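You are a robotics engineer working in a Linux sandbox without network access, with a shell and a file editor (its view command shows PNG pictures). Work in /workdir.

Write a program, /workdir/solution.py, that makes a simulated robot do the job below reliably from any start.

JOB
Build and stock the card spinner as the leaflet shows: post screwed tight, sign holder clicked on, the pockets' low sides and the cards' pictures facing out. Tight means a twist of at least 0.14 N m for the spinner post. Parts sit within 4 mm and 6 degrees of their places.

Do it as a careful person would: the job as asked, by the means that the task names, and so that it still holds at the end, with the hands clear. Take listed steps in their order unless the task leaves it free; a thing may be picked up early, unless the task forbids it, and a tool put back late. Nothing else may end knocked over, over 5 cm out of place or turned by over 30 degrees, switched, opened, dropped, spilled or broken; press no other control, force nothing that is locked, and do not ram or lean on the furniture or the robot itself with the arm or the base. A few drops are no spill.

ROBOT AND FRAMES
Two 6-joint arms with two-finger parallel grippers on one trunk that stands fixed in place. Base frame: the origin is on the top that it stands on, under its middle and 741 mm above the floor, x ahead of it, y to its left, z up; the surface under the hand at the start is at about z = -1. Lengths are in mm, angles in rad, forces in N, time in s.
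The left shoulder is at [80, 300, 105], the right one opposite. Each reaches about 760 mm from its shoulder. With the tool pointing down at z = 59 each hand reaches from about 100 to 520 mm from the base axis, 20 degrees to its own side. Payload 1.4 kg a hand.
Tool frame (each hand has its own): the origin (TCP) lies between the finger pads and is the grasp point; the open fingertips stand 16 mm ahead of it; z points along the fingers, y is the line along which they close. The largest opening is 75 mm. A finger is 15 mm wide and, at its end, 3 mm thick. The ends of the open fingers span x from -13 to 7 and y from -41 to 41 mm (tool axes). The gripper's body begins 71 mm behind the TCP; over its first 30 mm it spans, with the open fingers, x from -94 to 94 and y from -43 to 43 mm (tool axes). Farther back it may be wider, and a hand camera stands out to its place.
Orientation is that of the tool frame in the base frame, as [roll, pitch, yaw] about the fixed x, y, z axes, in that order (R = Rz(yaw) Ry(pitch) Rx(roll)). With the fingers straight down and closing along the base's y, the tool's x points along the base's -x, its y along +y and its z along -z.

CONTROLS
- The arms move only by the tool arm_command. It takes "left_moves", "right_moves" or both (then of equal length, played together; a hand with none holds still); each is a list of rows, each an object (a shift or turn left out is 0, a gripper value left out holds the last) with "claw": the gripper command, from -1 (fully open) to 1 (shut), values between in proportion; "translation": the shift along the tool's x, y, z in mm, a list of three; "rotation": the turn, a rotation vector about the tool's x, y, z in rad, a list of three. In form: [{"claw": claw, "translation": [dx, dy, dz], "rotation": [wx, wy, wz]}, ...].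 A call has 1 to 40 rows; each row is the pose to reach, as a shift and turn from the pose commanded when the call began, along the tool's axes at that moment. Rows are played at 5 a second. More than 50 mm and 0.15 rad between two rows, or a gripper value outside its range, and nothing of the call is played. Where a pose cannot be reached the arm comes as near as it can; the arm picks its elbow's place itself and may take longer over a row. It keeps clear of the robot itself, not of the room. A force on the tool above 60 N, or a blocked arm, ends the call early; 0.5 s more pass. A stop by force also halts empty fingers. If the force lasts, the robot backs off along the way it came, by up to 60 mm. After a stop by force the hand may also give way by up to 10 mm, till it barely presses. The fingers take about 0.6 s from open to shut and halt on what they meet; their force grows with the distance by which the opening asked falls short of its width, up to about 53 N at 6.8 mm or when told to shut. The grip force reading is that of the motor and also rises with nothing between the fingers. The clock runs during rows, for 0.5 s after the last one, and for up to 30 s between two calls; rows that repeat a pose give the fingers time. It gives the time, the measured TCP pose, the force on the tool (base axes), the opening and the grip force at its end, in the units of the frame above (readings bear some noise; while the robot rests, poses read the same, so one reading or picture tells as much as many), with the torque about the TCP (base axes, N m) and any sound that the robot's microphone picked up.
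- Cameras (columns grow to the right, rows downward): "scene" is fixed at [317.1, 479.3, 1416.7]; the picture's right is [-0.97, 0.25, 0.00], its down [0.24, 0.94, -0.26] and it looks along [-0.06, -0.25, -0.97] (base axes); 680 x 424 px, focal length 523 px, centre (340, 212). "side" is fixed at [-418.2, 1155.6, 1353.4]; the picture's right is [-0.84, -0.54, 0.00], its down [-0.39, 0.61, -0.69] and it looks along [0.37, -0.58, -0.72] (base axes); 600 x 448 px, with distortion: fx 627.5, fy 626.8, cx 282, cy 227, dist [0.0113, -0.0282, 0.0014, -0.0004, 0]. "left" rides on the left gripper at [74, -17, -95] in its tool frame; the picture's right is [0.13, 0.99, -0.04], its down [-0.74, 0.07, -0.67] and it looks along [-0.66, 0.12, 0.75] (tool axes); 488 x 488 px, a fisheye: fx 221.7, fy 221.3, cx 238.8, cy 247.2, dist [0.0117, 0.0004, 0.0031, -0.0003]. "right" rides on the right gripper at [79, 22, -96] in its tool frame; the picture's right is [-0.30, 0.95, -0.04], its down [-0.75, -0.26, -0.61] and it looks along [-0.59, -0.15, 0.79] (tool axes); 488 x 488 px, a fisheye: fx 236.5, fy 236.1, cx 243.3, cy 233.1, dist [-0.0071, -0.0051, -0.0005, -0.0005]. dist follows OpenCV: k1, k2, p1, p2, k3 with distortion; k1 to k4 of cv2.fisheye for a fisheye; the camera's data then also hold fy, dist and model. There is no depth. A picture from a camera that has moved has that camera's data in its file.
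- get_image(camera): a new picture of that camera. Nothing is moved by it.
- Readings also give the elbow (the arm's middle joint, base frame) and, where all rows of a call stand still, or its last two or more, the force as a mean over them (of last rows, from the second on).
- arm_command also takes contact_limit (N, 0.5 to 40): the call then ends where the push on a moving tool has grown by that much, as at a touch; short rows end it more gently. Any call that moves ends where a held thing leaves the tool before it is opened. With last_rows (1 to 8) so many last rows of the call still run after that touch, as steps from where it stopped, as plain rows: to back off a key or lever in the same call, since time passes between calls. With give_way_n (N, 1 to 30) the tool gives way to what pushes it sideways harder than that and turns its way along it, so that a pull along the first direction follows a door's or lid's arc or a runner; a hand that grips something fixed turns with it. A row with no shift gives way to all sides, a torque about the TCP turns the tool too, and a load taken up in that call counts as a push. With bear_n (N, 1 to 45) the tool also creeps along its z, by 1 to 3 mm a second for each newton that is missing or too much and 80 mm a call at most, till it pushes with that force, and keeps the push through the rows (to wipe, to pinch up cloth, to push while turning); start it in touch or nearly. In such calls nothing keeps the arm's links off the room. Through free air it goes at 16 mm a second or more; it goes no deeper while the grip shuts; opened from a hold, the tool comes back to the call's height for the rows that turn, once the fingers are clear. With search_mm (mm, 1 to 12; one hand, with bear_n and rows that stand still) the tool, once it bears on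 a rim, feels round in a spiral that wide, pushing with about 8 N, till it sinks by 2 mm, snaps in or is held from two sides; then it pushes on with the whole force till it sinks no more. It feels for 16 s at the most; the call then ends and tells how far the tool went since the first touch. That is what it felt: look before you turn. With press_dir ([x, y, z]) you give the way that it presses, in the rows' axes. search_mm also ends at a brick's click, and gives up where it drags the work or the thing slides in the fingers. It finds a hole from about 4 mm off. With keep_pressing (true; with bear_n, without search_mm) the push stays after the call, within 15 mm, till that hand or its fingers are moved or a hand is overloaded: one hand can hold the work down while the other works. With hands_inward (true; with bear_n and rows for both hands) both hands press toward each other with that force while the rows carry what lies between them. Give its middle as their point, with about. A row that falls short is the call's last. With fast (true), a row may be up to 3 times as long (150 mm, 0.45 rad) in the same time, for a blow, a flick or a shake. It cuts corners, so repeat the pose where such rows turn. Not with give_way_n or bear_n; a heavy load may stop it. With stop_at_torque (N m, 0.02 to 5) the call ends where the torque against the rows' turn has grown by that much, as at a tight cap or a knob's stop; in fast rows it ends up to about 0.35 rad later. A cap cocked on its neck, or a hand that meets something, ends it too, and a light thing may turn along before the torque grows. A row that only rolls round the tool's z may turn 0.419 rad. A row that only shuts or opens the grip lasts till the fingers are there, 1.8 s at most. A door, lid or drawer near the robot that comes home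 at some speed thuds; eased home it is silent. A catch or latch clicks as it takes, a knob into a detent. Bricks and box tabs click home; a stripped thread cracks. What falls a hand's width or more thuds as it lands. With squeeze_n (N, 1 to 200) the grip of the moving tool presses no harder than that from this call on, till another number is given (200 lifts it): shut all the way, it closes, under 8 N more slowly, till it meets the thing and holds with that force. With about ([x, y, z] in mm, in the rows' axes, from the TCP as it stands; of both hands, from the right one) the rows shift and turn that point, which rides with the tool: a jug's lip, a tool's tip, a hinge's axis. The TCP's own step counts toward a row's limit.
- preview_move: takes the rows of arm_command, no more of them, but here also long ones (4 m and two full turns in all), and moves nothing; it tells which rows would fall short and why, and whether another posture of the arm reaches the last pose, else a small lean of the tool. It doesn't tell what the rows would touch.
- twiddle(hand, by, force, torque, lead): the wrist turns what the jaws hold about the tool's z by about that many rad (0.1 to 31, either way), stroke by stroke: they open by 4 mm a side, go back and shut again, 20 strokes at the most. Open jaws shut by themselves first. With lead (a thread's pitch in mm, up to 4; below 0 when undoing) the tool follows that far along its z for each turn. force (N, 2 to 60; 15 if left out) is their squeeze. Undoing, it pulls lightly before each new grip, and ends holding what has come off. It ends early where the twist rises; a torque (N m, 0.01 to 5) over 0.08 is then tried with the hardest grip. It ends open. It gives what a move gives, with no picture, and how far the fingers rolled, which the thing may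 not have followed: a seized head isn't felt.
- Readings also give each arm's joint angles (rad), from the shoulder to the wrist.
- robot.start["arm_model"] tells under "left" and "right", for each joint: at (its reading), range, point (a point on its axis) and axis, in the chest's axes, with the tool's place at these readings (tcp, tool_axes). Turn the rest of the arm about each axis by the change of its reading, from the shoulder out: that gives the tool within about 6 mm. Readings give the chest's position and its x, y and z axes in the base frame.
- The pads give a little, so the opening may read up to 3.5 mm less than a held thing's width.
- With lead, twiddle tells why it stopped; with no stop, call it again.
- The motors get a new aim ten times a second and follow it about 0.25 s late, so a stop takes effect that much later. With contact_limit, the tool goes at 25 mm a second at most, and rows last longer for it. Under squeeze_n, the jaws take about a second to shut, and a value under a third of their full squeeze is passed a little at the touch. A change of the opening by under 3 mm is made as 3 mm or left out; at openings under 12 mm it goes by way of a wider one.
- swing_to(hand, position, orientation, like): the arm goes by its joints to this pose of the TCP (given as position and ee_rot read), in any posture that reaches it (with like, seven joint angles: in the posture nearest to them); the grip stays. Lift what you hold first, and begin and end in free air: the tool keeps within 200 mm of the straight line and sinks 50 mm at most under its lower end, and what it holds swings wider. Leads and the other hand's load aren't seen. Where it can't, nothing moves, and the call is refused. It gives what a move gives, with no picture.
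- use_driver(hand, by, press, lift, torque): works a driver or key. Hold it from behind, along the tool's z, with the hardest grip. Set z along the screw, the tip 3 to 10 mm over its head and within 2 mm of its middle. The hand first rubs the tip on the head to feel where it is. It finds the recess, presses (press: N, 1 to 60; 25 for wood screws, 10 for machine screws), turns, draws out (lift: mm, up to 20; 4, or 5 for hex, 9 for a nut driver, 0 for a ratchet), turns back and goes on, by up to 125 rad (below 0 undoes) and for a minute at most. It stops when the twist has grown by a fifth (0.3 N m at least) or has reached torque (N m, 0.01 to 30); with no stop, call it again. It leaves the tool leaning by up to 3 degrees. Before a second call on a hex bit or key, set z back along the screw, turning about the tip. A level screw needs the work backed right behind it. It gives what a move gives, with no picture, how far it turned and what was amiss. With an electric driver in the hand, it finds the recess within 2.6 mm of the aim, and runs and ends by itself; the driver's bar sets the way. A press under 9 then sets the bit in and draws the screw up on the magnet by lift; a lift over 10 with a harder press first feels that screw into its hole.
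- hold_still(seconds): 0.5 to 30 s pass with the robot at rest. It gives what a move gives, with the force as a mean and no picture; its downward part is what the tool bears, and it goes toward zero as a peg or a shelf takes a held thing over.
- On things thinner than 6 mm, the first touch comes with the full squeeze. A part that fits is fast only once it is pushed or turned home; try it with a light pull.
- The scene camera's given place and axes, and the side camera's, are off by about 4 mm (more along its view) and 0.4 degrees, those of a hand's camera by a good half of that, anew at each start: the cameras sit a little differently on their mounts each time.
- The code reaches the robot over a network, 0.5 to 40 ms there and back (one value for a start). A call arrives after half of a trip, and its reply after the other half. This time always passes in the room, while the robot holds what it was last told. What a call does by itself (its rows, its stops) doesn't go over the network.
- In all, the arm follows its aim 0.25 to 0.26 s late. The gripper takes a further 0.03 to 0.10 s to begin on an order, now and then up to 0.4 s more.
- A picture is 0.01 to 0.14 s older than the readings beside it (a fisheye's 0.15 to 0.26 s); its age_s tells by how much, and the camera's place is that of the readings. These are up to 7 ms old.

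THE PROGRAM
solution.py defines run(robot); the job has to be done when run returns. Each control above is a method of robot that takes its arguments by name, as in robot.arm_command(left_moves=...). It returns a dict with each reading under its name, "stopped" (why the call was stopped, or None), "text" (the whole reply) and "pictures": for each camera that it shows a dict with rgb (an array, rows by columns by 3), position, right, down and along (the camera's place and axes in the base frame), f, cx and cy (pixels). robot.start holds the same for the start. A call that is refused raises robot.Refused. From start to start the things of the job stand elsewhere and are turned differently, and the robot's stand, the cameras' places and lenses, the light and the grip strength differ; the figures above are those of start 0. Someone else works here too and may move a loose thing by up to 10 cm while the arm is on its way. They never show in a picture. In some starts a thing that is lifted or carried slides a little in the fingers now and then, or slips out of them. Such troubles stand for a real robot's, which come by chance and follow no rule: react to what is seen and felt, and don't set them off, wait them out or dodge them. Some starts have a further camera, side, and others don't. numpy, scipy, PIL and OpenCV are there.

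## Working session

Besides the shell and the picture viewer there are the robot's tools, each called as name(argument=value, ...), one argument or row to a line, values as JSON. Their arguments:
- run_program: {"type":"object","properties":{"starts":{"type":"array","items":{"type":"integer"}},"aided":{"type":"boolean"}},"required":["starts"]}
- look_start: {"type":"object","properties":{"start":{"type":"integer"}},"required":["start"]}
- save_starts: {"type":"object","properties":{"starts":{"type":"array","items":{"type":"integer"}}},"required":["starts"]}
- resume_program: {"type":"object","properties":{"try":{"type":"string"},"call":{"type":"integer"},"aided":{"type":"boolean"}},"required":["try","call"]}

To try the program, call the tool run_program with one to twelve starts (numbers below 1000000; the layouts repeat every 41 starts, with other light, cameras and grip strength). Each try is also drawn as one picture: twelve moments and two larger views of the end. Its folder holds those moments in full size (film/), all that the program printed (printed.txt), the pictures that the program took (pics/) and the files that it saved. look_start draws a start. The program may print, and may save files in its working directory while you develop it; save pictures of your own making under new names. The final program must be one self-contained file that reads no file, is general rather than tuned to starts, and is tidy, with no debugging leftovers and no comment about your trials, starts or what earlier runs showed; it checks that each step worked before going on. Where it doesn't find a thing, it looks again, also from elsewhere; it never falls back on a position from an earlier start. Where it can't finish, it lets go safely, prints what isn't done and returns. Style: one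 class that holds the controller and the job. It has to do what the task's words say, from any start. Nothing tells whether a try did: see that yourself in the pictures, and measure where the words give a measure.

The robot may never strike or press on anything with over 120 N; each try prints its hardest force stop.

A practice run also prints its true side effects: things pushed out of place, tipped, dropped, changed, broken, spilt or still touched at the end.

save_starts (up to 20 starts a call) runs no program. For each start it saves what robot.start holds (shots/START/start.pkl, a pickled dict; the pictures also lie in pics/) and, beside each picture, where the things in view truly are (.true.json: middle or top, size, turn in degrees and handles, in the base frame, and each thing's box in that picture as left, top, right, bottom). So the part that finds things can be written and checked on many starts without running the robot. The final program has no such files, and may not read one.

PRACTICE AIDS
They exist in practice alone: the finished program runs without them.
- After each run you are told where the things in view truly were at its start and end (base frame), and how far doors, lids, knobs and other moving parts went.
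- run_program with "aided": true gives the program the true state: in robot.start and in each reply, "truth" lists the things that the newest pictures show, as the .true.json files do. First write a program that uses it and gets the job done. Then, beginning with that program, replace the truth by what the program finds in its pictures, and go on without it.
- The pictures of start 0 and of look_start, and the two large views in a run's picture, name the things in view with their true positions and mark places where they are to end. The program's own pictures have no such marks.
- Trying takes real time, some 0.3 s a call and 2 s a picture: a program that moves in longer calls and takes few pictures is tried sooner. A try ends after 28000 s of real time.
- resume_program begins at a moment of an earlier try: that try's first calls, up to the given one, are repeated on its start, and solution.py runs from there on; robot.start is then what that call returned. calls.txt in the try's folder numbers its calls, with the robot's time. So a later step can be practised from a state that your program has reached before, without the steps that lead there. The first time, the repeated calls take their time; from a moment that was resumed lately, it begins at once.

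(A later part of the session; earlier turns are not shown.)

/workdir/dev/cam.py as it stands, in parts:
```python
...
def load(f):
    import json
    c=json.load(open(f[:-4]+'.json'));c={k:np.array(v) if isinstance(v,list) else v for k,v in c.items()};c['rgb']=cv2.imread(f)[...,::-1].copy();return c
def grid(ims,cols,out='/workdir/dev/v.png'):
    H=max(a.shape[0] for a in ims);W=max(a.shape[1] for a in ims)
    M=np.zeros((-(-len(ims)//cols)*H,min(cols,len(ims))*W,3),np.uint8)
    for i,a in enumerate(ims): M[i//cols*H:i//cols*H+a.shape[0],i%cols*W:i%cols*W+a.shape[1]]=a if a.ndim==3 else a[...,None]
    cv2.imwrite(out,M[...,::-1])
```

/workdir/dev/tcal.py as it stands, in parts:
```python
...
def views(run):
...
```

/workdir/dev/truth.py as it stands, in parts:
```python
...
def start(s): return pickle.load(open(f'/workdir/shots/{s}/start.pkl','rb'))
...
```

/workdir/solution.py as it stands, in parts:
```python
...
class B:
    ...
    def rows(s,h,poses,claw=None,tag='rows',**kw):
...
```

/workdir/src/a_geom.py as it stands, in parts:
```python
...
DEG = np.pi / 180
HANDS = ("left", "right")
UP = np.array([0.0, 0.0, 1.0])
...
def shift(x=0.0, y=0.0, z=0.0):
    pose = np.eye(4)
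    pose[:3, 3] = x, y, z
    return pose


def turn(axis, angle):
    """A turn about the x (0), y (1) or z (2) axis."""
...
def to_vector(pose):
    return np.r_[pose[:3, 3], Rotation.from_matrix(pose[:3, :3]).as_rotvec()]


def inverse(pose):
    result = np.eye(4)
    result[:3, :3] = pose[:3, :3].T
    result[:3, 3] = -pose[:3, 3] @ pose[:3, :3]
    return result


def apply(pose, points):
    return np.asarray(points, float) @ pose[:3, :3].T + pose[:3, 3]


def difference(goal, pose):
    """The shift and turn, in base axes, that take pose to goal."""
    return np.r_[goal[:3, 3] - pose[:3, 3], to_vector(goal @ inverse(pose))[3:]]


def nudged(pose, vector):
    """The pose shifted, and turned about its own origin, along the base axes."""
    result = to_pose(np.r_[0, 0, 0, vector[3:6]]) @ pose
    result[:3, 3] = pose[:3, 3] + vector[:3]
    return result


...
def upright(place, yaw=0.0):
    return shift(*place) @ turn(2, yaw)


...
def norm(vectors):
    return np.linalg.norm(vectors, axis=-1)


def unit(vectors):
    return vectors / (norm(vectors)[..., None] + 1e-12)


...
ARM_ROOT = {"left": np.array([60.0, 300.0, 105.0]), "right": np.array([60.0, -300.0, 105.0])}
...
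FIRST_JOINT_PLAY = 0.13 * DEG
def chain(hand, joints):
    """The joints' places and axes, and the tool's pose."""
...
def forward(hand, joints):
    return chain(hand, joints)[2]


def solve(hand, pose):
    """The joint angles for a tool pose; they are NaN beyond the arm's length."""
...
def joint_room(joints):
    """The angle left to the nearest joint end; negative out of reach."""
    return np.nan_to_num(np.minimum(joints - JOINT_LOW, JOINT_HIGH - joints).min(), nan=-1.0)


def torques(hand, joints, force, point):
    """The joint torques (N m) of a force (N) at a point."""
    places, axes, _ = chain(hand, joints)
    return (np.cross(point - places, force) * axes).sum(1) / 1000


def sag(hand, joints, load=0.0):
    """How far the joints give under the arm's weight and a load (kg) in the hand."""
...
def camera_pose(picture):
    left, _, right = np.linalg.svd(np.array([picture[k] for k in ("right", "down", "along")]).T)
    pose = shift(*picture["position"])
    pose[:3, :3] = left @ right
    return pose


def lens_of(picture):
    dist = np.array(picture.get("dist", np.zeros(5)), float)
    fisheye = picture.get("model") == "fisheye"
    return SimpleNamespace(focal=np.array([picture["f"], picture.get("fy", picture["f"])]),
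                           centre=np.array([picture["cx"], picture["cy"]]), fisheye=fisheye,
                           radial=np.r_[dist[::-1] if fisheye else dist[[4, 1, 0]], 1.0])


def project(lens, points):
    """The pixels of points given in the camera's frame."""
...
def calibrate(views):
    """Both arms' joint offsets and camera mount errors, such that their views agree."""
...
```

```bash
cd /workdir && cat > dev/core1.py <<'E'

import pickle
np.set_printoptions(precision=2,suppress=True,linewidth=190)
def plog(*a):
    with open('trace.txt','a') as f: print(*a,file=f)
def hand_pose(place,yaw=0.0,pitch=0.0):
    return upright(place,yaw)@turn(1,np.pi-pitch)
class Core:
    def __init__(self, robot):
        self.robot=robot; self.log=[]; self.views=[]; self.truth=robot.start.get('truth')
        self.arms={h:SimpleNamespace(error=np.zeros(12),swing=None,load=0.0) for h in HANDS}
        self.note(robot.start)
        for a in self.arms.values(): a.aim=a.joints
    def note(self,reply):
        self.reply=reply
        for h,a in self.arms.items():
            a.read=shift(*reply[h+'_position']);a.read[:3,:3]=Rotation.from_euler('xyz',reply[h+'_ee_rot']).as_matrix()
            a.joints=solve(h,a.read); s=a.joints[0]
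            a.swing=s if a.swing is None else np.clip(a.swing,s-FIRST_JOINT_PLAY,s+FIRST_JOINT_PLAY)
            a.gap=reply[h+'_finger_gap'];a.force=np.array(reply[h+'_force']);a.torque=np.array(reply[h+'_torque'])
    def lj(self,h):
        a=self.arms[h];return np.r_[a.swing,a.joints[1:]]+sag(h,a.joints,a.load)
    def pose(self,h): return forward(h,self.lj(h)+self.arms[h].error[:6])
    def motors(self,h,pose):
        a=self.arms[h];q=solve(h,pose);return q-a.error[:6]-sag(h,q,a.load)
    def tell(self,h,tag):
        d=self.reply;a=self.arms[h]
        ex=[l for l in d['text'].split('\n') if not l.startswith(('left_','right_','time_s','chest','left joints','right joints'))]
        plog(len(self.log)+len(self.views)+1,h[0],tag,self.pose(h)[:3,3].round(1),'lag',(a.read[:3,3]-forward(h,a.aim)[:3,3]).round(1),'F',d[h+'_force'],'T',d[h+'_torque'],'gap',d[h+'_finger_gap'],d[h+'_grip_force'],'t',d['time_s'],*ex)
        self.log.append((tag,h,a.aim.copy(),a.joints.copy(),{k:v for k,v in d.items() if k!='pictures'}))
    def play(self,h,aims,gap=None,tag='',**kw):
        a=self.arms[h];back=inverse(forward(h,a.aim));rows=[]
        for q in aims:
            assert joint_room(q)>-0.02,q
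            v=to_vector(back@forward(h,q));rows.append(dict(translation=v[:3].tolist(),rotation=v[3:].tolist()))
            if gap is not None: rows[-1]['claw']=float(1-gap/37.5)
        self.note(self.robot.arm_command(**{h+'_moves':rows},**kw));a.aim=np.array(aims[-1]);self.tell(h,tag)
        if self.reply['stopped'] or 'out of reach' in self.reply['text'] or 'bear_n' in kw or 'give_way_n' in kw: a.aim=a.joints;return False
        return True
    def sync(self,h):
        a=self.arms[h];T=a.read;q=a.joints
        self.note(self.robot.swing_to(hand=h,position=T[:3,3].tolist(),orientation=Rotation.from_matrix(T[:3,:3]).as_euler('xyz').tolist()));a.aim=q;self.tell(h,'sync')
    def jgo(self,h,q,hold=1,**kw):
        q0=self.arms[h].aim;q=np.array(q,float)
        for n in range(1,39):
            P=[forward(h,q0+(q-q0)*i/n) for i in range(n+1)];D=np.array([difference(x,y) for x,y in zip(P,P[1:])])
            if norm(D[:,:3]).max()<45 and norm(D[:,3:]).max()<.14: break
        return self.play(h,[q0+(q-q0)*min(i,n)/n for i in range(1,n+1+hold)],**kw)
    def line(self,h,T,step=25,hold=1,frm=None,**kw):
        T0=self.pose(h) if frm is None else frm;d=difference(T,T0);n=int(max(1,np.ceil(norm(d[:3])/step),np.ceil(norm(d[3:])/.12)))
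        return self.play(h,[self.motors(h,nudged(T0,d*min(i,n)/n)) for i in range(1,n+1+hold)],**kw)
    def settle(self,h,T,n=4,gain=1.0,tol=0.4,dither=0,rows=1):
        a=self.arms[h];E=[]
        for k in range(n+1):
            e=norm(difference(T,self.pose(h))[:3]);E.append(e)
            if e<tol or k==n: break
            dq=solve(h,T)-solve(h,self.pose(h));aim=a.aim+gain*dq
            self.play(h,[aim+dither*x*np.sign(dq) for x in ((1,-.8,.6,-.4,0) if dither else (0,)*rows)],tag='settle')
        return E
    def look(self,h,tag=''):
        r=self.robot.get_image(camera=h);p=r['pictures'][h];self.truth=r.get('truth')
        v=SimpleNamespace(hand=h,lens=lens_of(p),rgb=np.array(p['rgb']),pose=camera_pose(p),tag=tag,truth=self.truth,call=len(self.log)+len(self.views)+1)
        if h in HANDS:
            a=self.arms[h];v.joints=self.lj(h);v.mount=inverse(a.read)@v.pose;a.mount=nudged(v.mount,a.error[6:]);v.tool=self.pose(h);v.pose=v.tool@a.mount;v.gap=a.gap
        v.tools={k:(self.pose(k),self.arms[k].gap) for k in HANDS}
        self.views.append(v);return v
    def save(self): pickle.dump(dict(log=self.log,views=[vars(v) for v in self.views],err={h:a.error for h,a in self.arms.items()}),open('log.pkl','wb'))
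    def park(self,h): self.jgo(h,[0.9 if h=='left' else -0.9,-0.3,0.2,1.3,0,0])
    def survey(self,centre):
        rng=np.random.default_rng(1);V=[]
        for h in HANDS:
            a=self.arms[h].joints[0];self.line(h,hand_pose(self.pose(h)[:3,3]+[0,0,45],a,.12));self.jgo(h,[a,-.2,.1,1.3,0,0]);self.sync(h);self.park(h)
        for h in HANDS:
            Q=[]
            while len(Q)<12:
                q=rng.uniform([-1.3,-.7,-1,.5,-.7,-1.7],[1.3,.8,.8,1.5,.7,1.7]);T=forward(h,q);p=T[:3,3];c=apply(T,[78,0,-95])
                if p[2]<180 or p[2]>330 or c[2]<190 or max(p[0],c[0])>centre[0]+(-40 if p[2]<290 else 30) or np.hypot(*(c-ARM_ROOT[h])[:2])<150 or c[0]<120: continue
                if unit(np.array(centre)-c)@(T[:3,:3]@[-.5,0,.86])<0.88: continue
                Q.append(q)
            while Q:
                self.jgo(h,Q.pop(int(np.argmin([np.abs(x-self.arms[h].aim).sum() for x in Q]))),2);V.append(self.look(h,'survey'))
            self.park(h)
        c,n=calibrate(V)
        for h in HANDS: self.arms[h].error=c[h];plog(h,c[h][:6]/DEG,c[h][6:9],n)
    def true(self,name): return [t for t in self.truth if t['name']==name]
E
cat src/a_geom.py dev/core1.py > solution.py; cat >> solution.py <<'E'
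def run(robot):
    b=Core(robot)
    try: go(b)
    finally: b.save()
def go(b):
    post=b.true('spinner post')[0]['centre'];table=b.true('spinner post')[0]['foot_top_z'][0]-9
    b.survey([post[0]+60,post[1]-130,50])
    # gripper portraits
    for h,o,s in (('left','right',1),('right','left',-1)):
        b.jgo(o,b.motors(o,hand_pose([250,-75*s,240],90*DEG*s,40*DEG)))
        b.jgo(h,b.motors(h,hand_pose([200,110*s,155],-60*DEG*s,5*DEG)))
        for yaw in (40,20,0,-30,-60,-90,-120,-150):
            b.jgo(h,b.motors(h,hand_pose([220,110*s,155],yaw*DEG*s,0)),2,gap=40);b.look(o,'portrait')
        for g in (75,60,40,20,10,0):
            b.jgo(h,b.motors(h,hand_pose([220,110*s,155],-90*DEG*s,0)),4,gap=g);b.look(o,'portrait');b.look(h,'own')
        b.park(h);b.park(o)
    h='left';rng=np.random.default_rng(0)
    b.jgo(h,b.motors(h,hand_pose([280,50,200],-.9,.4)))
    for kw in (dict(gain=1),dict(gain=.7),dict(gain=1,rows=2),dict(gain=.8,dither=.008),dict(gain=.8,dither=.004)):
        E=[]
        for k in range(6):
            T=hand_pose([280,50,200]+rng.normal(0,8,3),-.9,.4);b.line(h,T);E.append(b.settle(h,T,5,tol=0,**kw))
        plog('SETTLE',kw,np.mean(E,0),np.minimum.accumulate(E,1).mean(0))
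    for p,yaw,pit in (([150,-10],-1.2,0),([150,-10],-1.2,.7),([140,-30],-.6,.5),([150,0],-1.8,.5)):
        b.jgo(h,b.motors(h,hand_pose(p+[150],yaw,pit)))
        T=hand_pose(p+[table+20],yaw,pit);b.line(h,T);q=b.motors(h,T);K=np.array([80,80,80,10,10,10.])
        for F in ([0,0,-6],[0,0,-10],[0,0,-15],[4,0,-15],[-4,0,-15],[0,4,-15],[0,-4,-15],[0,0,-20],[0,0,-10]):
            b.play(h,[q+torques(h,q,np.array(F),T[:3,3])/K]*4,tag='press')
        b.play(h,[q]);b.line(h,hand_pose(p+[150],yaw,pit))
E
```

```text
(no output)
```

run_program(
  starts=[4,25],
  aided=true,
)

```text
start 4: the program crashed; ended at 372 s after 324 calls; force stops 0; side effects: none; picture: runs/008_start4/film.png
truly, at the start (base frame, mm): thrust bearing middle [276.0, 191.0, 12.0], turned 67.0 degrees; spinner turntable middle [367.0, 303.0, 25.0], turned -16.0 degrees; oval sign middle [440.0, 176.0, 36.0], turned 16.0 degrees; card pocket middle [237.0, -174.0, 38.0], turned 87.0 degrees; sleeved greeting middle [234.0, -273.0, 67.0], turned -93.0 degrees; card pocket middle [277.0, -176.0, 38.0], turned 87.0 degrees; sleeved greeting middle [275.0, -275.0, 67.0], turned -93.0 degrees; card pocket middle [318.0, -179.0, 38.0], turned 87.0 degrees; sleeved greeting middle [315.0, -278.0, 67.0], turned -93.0 degrees; card pocket middle [359.0, -181.0, 38.0], turned 87.0 degrees; sleeved greeting middle [356.0, -280.0, 67.0], turned -93.0 degrees; card pocket middle [399.0, -183.0, 38.0], turned 87.0 degrees; sleeved greeting middle [396.0, -282.0, 67.0], turned -93.0 degrees; spinner post middle [375.0, 193.0, 59.0], turned -59.0 degrees; sign holder middle [324.0, 183.0, 21.0], turned 145.0 degrees; turntable board middle [362.0, 271.0, 10.0], turned -99.0 degrees
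truly, at the end (base frame, mm): thrust bearing middle [276.0, 191.0, 12.0], turned 67.0 degrees; spinner turntable middle [367.0, 303.0, 25.0], turned -16.0 degrees; oval sign middle [440.0, 176.0, 36.0], turned 16.0 degrees; card pocket middle [237.0, -174.0, 38.0], turned 87.0 degrees; sleeved greeting middle [234.0, -273.0, 67.0], turned -93.0 degrees; card pocket middle [277.0, -176.0, 38.0], turned 87.0 degrees; sleeved greeting middle [275.0, -275.0, 67.0], turned -93.0 degrees; card pocket middle [318.0, -179.0, 38.0], turned 87.0 degrees; sleeved greeting middle [315.0, -278.0, 67.0], turned -93.0 degrees; card pocket middle [359.0, -181.0, 38.0], turned 87.0 degrees; sleeved greeting middle [356.0, -280.0, 67.0], turned -93.0 degrees; card pocket middle [399.0, -183.0, 38.0], turned 87.0 degrees; sleeved greeting middle [396.0, -282.0, 67.0], turned -93.0 degrees; spinner post middle [375.0, 193.0, 59.0], turned -59.0 degrees; sign holder middle [324.0, 183.0, 21.0], turned 145.0 degrees; tea towel middle [256.0, -576.0, 21.0], its own corners [[251.0, -704.0, 1.0], [310.0, -568.0, 2.0], [235.0, -483.0, 1.0], [158.0, -639.0, 1.0]], 22% lying open
Traceback (most recent call last):
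  File "solution.py", line 346, in run
    try: go(b)
         ~~^^^
  File "solution.py", line 371, in go
    b.play(h,[q+torques(h,q,np.array(F),T[:3,3])/K]*4,tag='press')
    ~~~~~~^^^^^^^^^^^^^^^^^^^^^^^^^^^^^^^^^^^^^^^^^^^^^^^^^^^^^^^^
  File "solution.py", line 295, in play
    self.note(self.robot.arm_command(**{h+'_moves':rows},**kw));a.aim=np.array(aims[-1]);self.tell(h,tag)
              ~~~~~~~~~~~~~~~~~~~~~~^^^^^^^^^^^^^^^^^^^^^^^^^^
Refused: row 1 steps farther than a row can; nothing moved

start 25: the program crashed; ended at 374 s after 324 calls; force stops 0; side effects: none; picture: runs/008_start25/film.png
truly, at the start (base frame, mm): thrust bearing middle [268.0, 94.0, 9.0], turned 96.0 degrees; spinner turntable middle [352.0, 226.0, 23.0], turned 18.0 degrees; oval sign middle [437.0, 72.0, 35.0], turned 39.0 degrees; card pocket middle [228.0, -285.0, 37.0], turned 84.0 degrees; sleeved greeting middle [213.0, -391.0, 68.0], turned -96.0 degrees; card pocket middle [272.0, -290.0, 37.0], turned 84.0 degrees; sleeved greeting middle [257.0, -396.0, 68.0], turned -96.0 degrees; card pocket middle [316.0, -295.0, 37.0], turned 84.0 degrees; sleeved greeting middle [301.0, -401.0, 68.0], turned -96.0 degrees; card pocket middle [360.0, -299.0, 37.0], turned 84.0 degrees; sleeved greeting middle [345.0, -406.0, 68.0], turned -96.0 degrees; card pocket middle [404.0, -304.0, 37.0], turned 84.0 degrees; sleeved greeting middle [388.0, -410.0, 68.0], turned -96.0 degrees; spinner post middle [358.0, 73.0, 60.0], turned 107.0 degrees; sign holder middle [321.0, 92.0, 18.0], turned -115.0 degrees; tea towel middle [242.0, -686.0, 17.0], its own corners [[234.0, -814.0, -4.0], [296.0, -679.0, -2.0], [223.0, -593.0, -4.0], [142.0, -748.0, -4.0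]], 22% lying open
truly, at the end (base frame, mm): thrust bearing middle [268.0, 94.0, 9.0], turned 96.0 degrees; spinner turntable middle [352.0, 226.0, 23.0], turned 18.0 degrees; oval sign middle [437.0, 72.0, 35.0], turned 39.0 degrees; card pocket middle [228.0, -285.0, 37.0], turned 84.0 degrees; sleeved greeting middle [213.0, -391.0, 68.0], turned -96.0 degrees; card pocket middle [272.0, -290.0, 37.0], turned 84.0 degrees; sleeved greeting middle [257.0, -396.0, 68.0], turned -96.0 degrees; card pocket middle [316.0, -295.0, 37.0], turned 84.0 degrees; sleeved greeting middle [301.0, -401.0, 68.0], turned -96.0 degrees; card pocket middle [360.0, -299.0, 37.0], turned 84.0 degrees; sleeved greeting middle [345.0, -406.0, 68.0], turned -96.0 degrees; card pocket middle [404.0, -304.0, 37.0], turned 84.0 degrees; sleeved greeting middle [388.0, -410.0, 68.0], turned -96.0 degrees; spinner post middle [358.0, 73.0, 60.0], turned 107.0 degrees; sign holder middle [321.0, 92.0, 18.0], turned -115.0 degrees; pocket rack middle [310.0, -346.0, 10.0], turned -96.0 degrees
Traceback (most recent call last):
  File "solution.py", line 346, in run
    try: go(b)
         ~~^^^
  File "solution.py", line 371, in go
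    b.play(h,[q+torques(h,q,np.array(F),T[:3,3])/K]*4,tag='press')
    ~~~~~~^^^^^^^^^^^^^^^^^^^^^^^^^^^^^^^^^^^^^^^^^^^^^^^^^^^^^^^^
  File "solution.py", line 295, in play
    self.note(self.robot.arm_command(**{h+'_moves':rows},**kw));a.aim=np.array(aims[-1]);self.tell(h,tag)
              ~~~~~~~~~~~~~~~~~~~~~~^^^^^^^^^^^^^^^^^^^^^^^^^^
Refused: row 1 steps farther than a row can; nothing moved
```

```bash
cd /workdir; grep -h "SETTLE\|^left\|^right\|reach" runs/008*/trace.txt | cut -c1-250; grep press runs/008_start4/trace.txt | head -18
```

```text
left [-0.62  0.18 -0.21  0.56 -0.13  2.54] [-0.32 -0.87 -0.22] 17152
right [-0.63  0.46  0.07  1.63  0.76  1.54] [-0.88 -0.49  1.49] 17152
SETTLE {'gain': 1} [2.01 1.25 1.42 1.25 0.92 0.68] [2.01 1.22 1.17 1.06 0.8  0.63]
SETTLE {'gain': 0.7} [1.88 1.17 0.8  0.91 1.03 0.77] [1.88 1.12 0.79 0.71 0.64 0.61]
SETTLE {'gain': 1, 'rows': 2} [2.28 1.3  1.34 1.14 1.18 1.2 ] [2.28 1.28 1.13 1.03 0.83 0.81]
SETTLE {'gain': 0.8, 'dither': 0.008} [2.27 1.12 1.18 0.91 0.91 0.74] [2.27 1.12 1.   0.81 0.62 0.44]
SETTLE {'gain': 0.8, 'dither': 0.004} [1.79 0.95 1.3  1.19 1.07 0.79] [1.79 0.95 0.93 0.88 0.7  0.64]
left [-0.56  0.1  -0.19 -0.88 -0.06  0.25] [ 0.88  0.78 -6.06] 10773
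right [-0.83  0.19 -0.2   0.65  1.35 -0.95] [ 2.55  1.55 -6.48] 10773
SETTLE {'gain': 1} [2.49 0.74 1.07 1.02 0.86 0.62] [2.49 0.74 0.65 0.63 0.57 0.38]
SETTLE {'gain': 0.7} [2.23 0.88 0.92 1.27 1.   0.94] [2.23 0.88 0.79 0.79 0.71 0.71]
SETTLE {'gain': 1, 'rows': 2} [2.26 1.25 1.15 1.05 1.1  0.92] [2.26 1.25 0.88 0.7  0.7  0.61]
SETTLE {'gain': 0.8, 'dither': 0.008} [2.08 1.23 0.99 0.86 1.07 0.83] [2.08 1.23 0.92 0.8  0.62 0.54]
SETTLE {'gain': 0.8, 'dither': 0.004} [2.13 1.07 0.78 1.27 1.01 0.94] [2.13 1.07 0.75 0.73 0.62 0.57]
318 l press [150.3 -10.5  15.3] lag [-0.8 -1.5  7.1] F [1.1, -0.7, 7.5] T [0.02, -0.01, 0.05] gap 0.0 41.4 t 365.2
319 l press [150.2 -10.4  15. ] lag [-1.1 -2.2 14. ] F [-1.7, -1.1, 7.9] T [-0.01, -0.03, -0.01] gap 0.0 41.8 t 366.6
320 l press [150.3 -10.6  14.6] lag [-1.  -3.5 22.5] F [-1.1, -0.9, 13.9] T [0.02, -0.01, -0.01] gap 0.0 42.1 t 367.9
321 l press [151.1 -10.9  14.6] lag [-18.4  -0.4  22.3] F [-3.9, -0.1, 13.1] T [0.0, 0.08, 0.0] gap 0.0 41.9 t 369.2
322 l press [147.3 -10.8  14.7] lag [13.9 -7.4 21.7] F [3.0, 0.9, 11.2] T [-0.01, -0.02, -0.01] gap 0.0 41.4 t 370.5
323 l press [149.3  -8.4  15.1] lag [  2.6 -28.8  20.6] F [0.6, -5.3, 13.7] T [0.0, 0.02, 0.01] gap 0.0 41.8 t 371.8
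```

```bash
cd /workdir/dev; cat > lib.py <<'E'
import sys,pickle,time;sys.path.insert(0,'/workdir/src')
from a_geom import *
from cam import grid
np.set_printoptions(precision=2,suppress=True,linewidth=190)
def loadrun(run):
    import glob
    d=pickle.load(open(glob.glob(f'/workdir/runs/{run}/log.pkl')[0],'rb'));d['views']=[SimpleNamespace(**v) for v in d['views']];return d
E
python3 - <<'E'
from lib import *
for run in ('008_start4','008_start25'):
    L=loadrun(run)['log']
    S=[i for i,l in enumerate(L) if l[0]=='settle']
    np.set_printoptions(precision=1)
    if run=='008_start4':
      for i in range(S[0]-1,S[0]+17):
        print(L[i][0][:1] or 'L','pull',(L[i][2]-L[i-1][3])*1000,'moved',(L[i][3]-L[i-1][3])*1000)
    P=np.array([(L[i][2]-L[i-1][3])*1000 for i in S[:90]]);M=np.array([(L[i][3]-L[i-1][3])*1000 for i in S[:90]])
    for j in range(6):
        print(j,[(b,round(float((M[:,j]*np.sign(P[:,j]))[k].mean()),1),round(float((M[:,j]*np.sign(P[:,j]))[k].std()),1)) for b in range(0,16,2) if (k:=(abs(P[:,j])>=b)&(abs(P[:,j])<b+2)).sum()>2])
    for l in L:
        if l[0]=='press':
            q=l[3];P,A,T=chain('left',q);tq=torques('left',q,np.array(l[4]['left_force']),T[:3,3])+A@l[4]['left_torque'];print((q-l[2])*1000,tq)
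E
python3 - <<'E'
import sys;sys.path.insert(0,'/workdir/dev')
from lib import *
V=loadrun('008_start25')['views']
P=[v for v in V if v.tag=='portrait']
def vv(v,P,w,res):
    a=unit(P-v.pose[:3,3]);r=unit(np.cross(a,UP));d=np.cross(a,r)
    X,Y=np.meshgrid(np.arange(-w/2,w/2,res),np.arange(-w/2,w/2,res))
    uv=project(v.lens,apply(inverse(v.pose),P+X[...,None]*r+Y[...,None]*d)).astype(np.float32)
    return (255*(cv2.remap(v.rgb,uv[...,0],uv[...,1],cv2.INTER_CUBIC)/255)**.6).astype(np.uint8)
grid([vv(v,apply(v.tools['left' if v.hand=='right' else 'right'][0],[0,0,-70]),260,.7) for v in [P[i] for i in (0,1,2,3,5,8,13,15)]],4)
E
```

```text
L pull [ -2.7  17.3 -33.   14.2   4.    2.9] moved [ -2.5  14.1 -39.2  20.9   2.6   0.4]
s pull [ -2.7   6.3  12.3 -13.6   2.8   5. ] moved [-0.2  5.8  0.6 -1.2 -3.2  3.6]
s pull [ -4.7  -2.1  17.4 -17.9  10.6   0.3] moved [-4.5 -0.1  7.3 -7.5  7.5 -3.3]
s pull [ 2.1 -4.4  8.4 -8.5  0.2  5.8] moved [ 3.4 -0.   0.   0.2 -3.1  2.2]
s pull [ 1.  -6.8  6.7 -6.9  3.5  3.6] moved [-0.9 -1.5  1.6 -0.2  2.3 -0.8]
s pull [ 4.2 -6.3  1.7 -4.6 -1.   5.3] moved [-0.  -0.1 -0.9  0.   0.2 -0.1]
L pull [-5.1  5.3  0.  -6.9  0.5 -5.8] moved [-2.   5.4 -4.6  1.3 -2.1  0. ]
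s pull [ -8.1  -0.1   9.3 -16.3   5.2 -11.7] moved [-7.6  2.8  0.3 -3.2  2.9 -7. ]
s pull [  1.7  -5.7  13.4 -18.    2.1  -3.5] moved [  2.   -5.7  14.6 -14.9   0.5  -1.9]
s pull [  1.9   2.9 -11.4   6.7   0.7   1.6] moved [ 2.3  1.7 -8.   6.4 -0.9  2.1]
s pull [ 1.8  2.4 -5.6  3.9  1.7  0.5] moved [0. 0. 0. 0. 0. 0.]
s pull [ 4.   3.7 -7.7  7.4  1.7  1.6] moved [ 1.3  0.9 -2.7  1.7 -0.1  0.3]
L pull [ 47.3 -17.5  54.7 -33.4 -18.8  45.4] moved [ 43.3 -10.7  53.4 -30.9 -12.7  40.3]
s pull [ 10.2 -13.4   2.6  -5.1 -12.1  10.1] moved [ 8.  -8.7  2.  -1.8 -7.1  9.9]
s pull [ 0.4 -2.8 -0.1 -4.1 -3.9 -4.6] moved [-0.6  1.5 -0.4  0.8  0.4 -0.5]
s pull [-0.8 -3.8 -0.1 -6.5 -3.6 -8.5] moved [-0.3 -0.9  1.3 -2.5 -0.  -0.4]
s pull [ -2.3  -1.6  -3.   -3.1  -2.9 -12.1] moved [-3.7  0.5 -0.5 -0.3  3.1 -9.9]
s pull [-0.3 -1.3 -3.7 -1.7 -8.4  3.6] moved [ 0.9  0.3  0.1  0.1 -5.1  2.7]
0 [(0, 0.5, 1.7), (2, 1.3, 1.5), (4, 2.7, 1.9), (8, 4.5, 2.8), (10, 7.6, 2.0)]
1 [(0, -0.3, 1.2), (2, 0.5, 1.1), (4, 0.7, 1.7), (6, 1.9, 2.2), (8, 2.2, 2.5), (10, 3.8, 3.1), (12, 7.3, 3.3), (14, 6.3, 2.3)]
2 [(0, -0.4, 1.4), (2, 1.2, 1.7), (4, 2.2, 2.3), (6, 3.2, 3.5), (8, 2.7, 2.2), (10, 6.7, 1.9), (12, 7.5, 5.7)]
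3 [(0, 0.1, 1.7), (2, 0.4, 1.5), (4, 1.0, 1.4), (6, 2.0, 1.8), (8, 4.8, 3.7), (10, 4.9, 3.7), (12, 7.6, 4.5)]
4 [(0, 0.1, 1.1), (2, 0.5, 1.9), (4, 2.2, 1.9), (6, 1.1, 2.4), (8, 3.6, 3.7), (10, 6.4, 2.5), (12, 5.6, 3.4), (14, 8.4, 3.1)]
5 [(0, 0.1, 1.8), (2, 0.7, 1.6), (4, 2.0, 2.2), (6, 2.2, 3.1), (8, 3.6, 2.7), (10, 5.9, 2.2)]
[  0.3 -12.8 -12.7  17.3  -7.2  -2. ] [ 0.3 -2.3 -1.7  0.1  0.1 -0. ]
[ -0.4 -27.6 -21.7  33.4  -8.9  -2.7] [-0.6 -2.4 -1.7  0.2 -0.3 -0.1]
[  0.3 -45.3 -33.9  53.6 -12.2  -2. ] [-0.4 -4.2 -2.8  0.5 -0.3 -0.1]
[-14.8 -44.  -29.6  81.5 -72.7 -18.5] [-1.2 -3.8 -2.1  0.9 -0.7 -0.2]
[  9.4 -51.3 -32.7  20.7  46.8   9.7] [ 1.  -3.4 -2.2  0.5  0.5  0.1]
[ -4.5 -53.7 -44.4 -34.7 -26.7  -7.7] [-0.3 -4.5 -4.3 -0.6 -0.2 -0.1]
0 [(0, -0.2, 1.7), (2, 1.3, 1.4), (4, 4.0, 2.3), (6, 4.2, 2.1), (8, 4.9, 2.5)]
1 [(0, 0.3, 1.5), (2, 1.0, 1.8), (4, 1.4, 2.4), (6, 1.2, 1.7), (8, 4.2, 3.2), (10, 3.5, 1.0), (12, 4.6, 2.9), (14, 9.1, 5.3)]
2 [(0, 0.1, 2.6), (2, 0.5, 2.7), (4, 2.3, 4.4), (6, 2.2, 3.8), (8, 4.1, 2.7), (10, 2.7, 4.6), (12, 7.7, 6.4)]
3 [(0, 0.8, 3.3), (2, 1.9, 3.1), (4, 1.6, 2.2), (6, 2.8, 2.9), (8, 4.8, 4.9), (10, 5.4, 3.1), (12, 7.1, 2.4), (14, 9.7, 4.9)]
4 [(0, -0.2, 2.3), (2, 0.7, 2.5), (4, 1.1, 1.9), (6, 2.7, 2.5), (8, 1.2, 2.5), (10, 4.2, 3.0), (12, 6.6, 2.9)]
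5 [(0, 0.1, 1.9), (2, 1.3, 1.5), (4, 1.3, 1.2), (6, 2.8, 2.7), (8, 6.1, 2.4), (10, 9.0, 1.8)]
[  2.6 -13.1  -7.2  10.4  -4.8   3.4] [-0.3 -1.1 -0.5  0.3 -0.1 -0.1]
[  0.8 -27.6 -16.7  26.8  -5.3   1.5] [ 0.2 -2.2 -1.1  0.6  0.   0. ]
[  0.6 -46.3 -27.   46.   -8.8   1.3] [-0.1 -3.4 -2.1  0.5 -0.1  0. ]
[-12.7 -44.1 -22.9  73.6 -69.1 -13.8] [-1.3 -3.2 -1.7  0.8 -0.7 -0.1]
[ 10.7 -48.4 -31.9  17.9  50.5  16.2] [ 1.  -4.  -3.3 -0.1  0.5  0.2]
[ -2.9 -51.4 -41.9 -38.7 -26.   -5.2] [-0.7 -4.  -3.8 -0.6 -0.4 -0.1]
```

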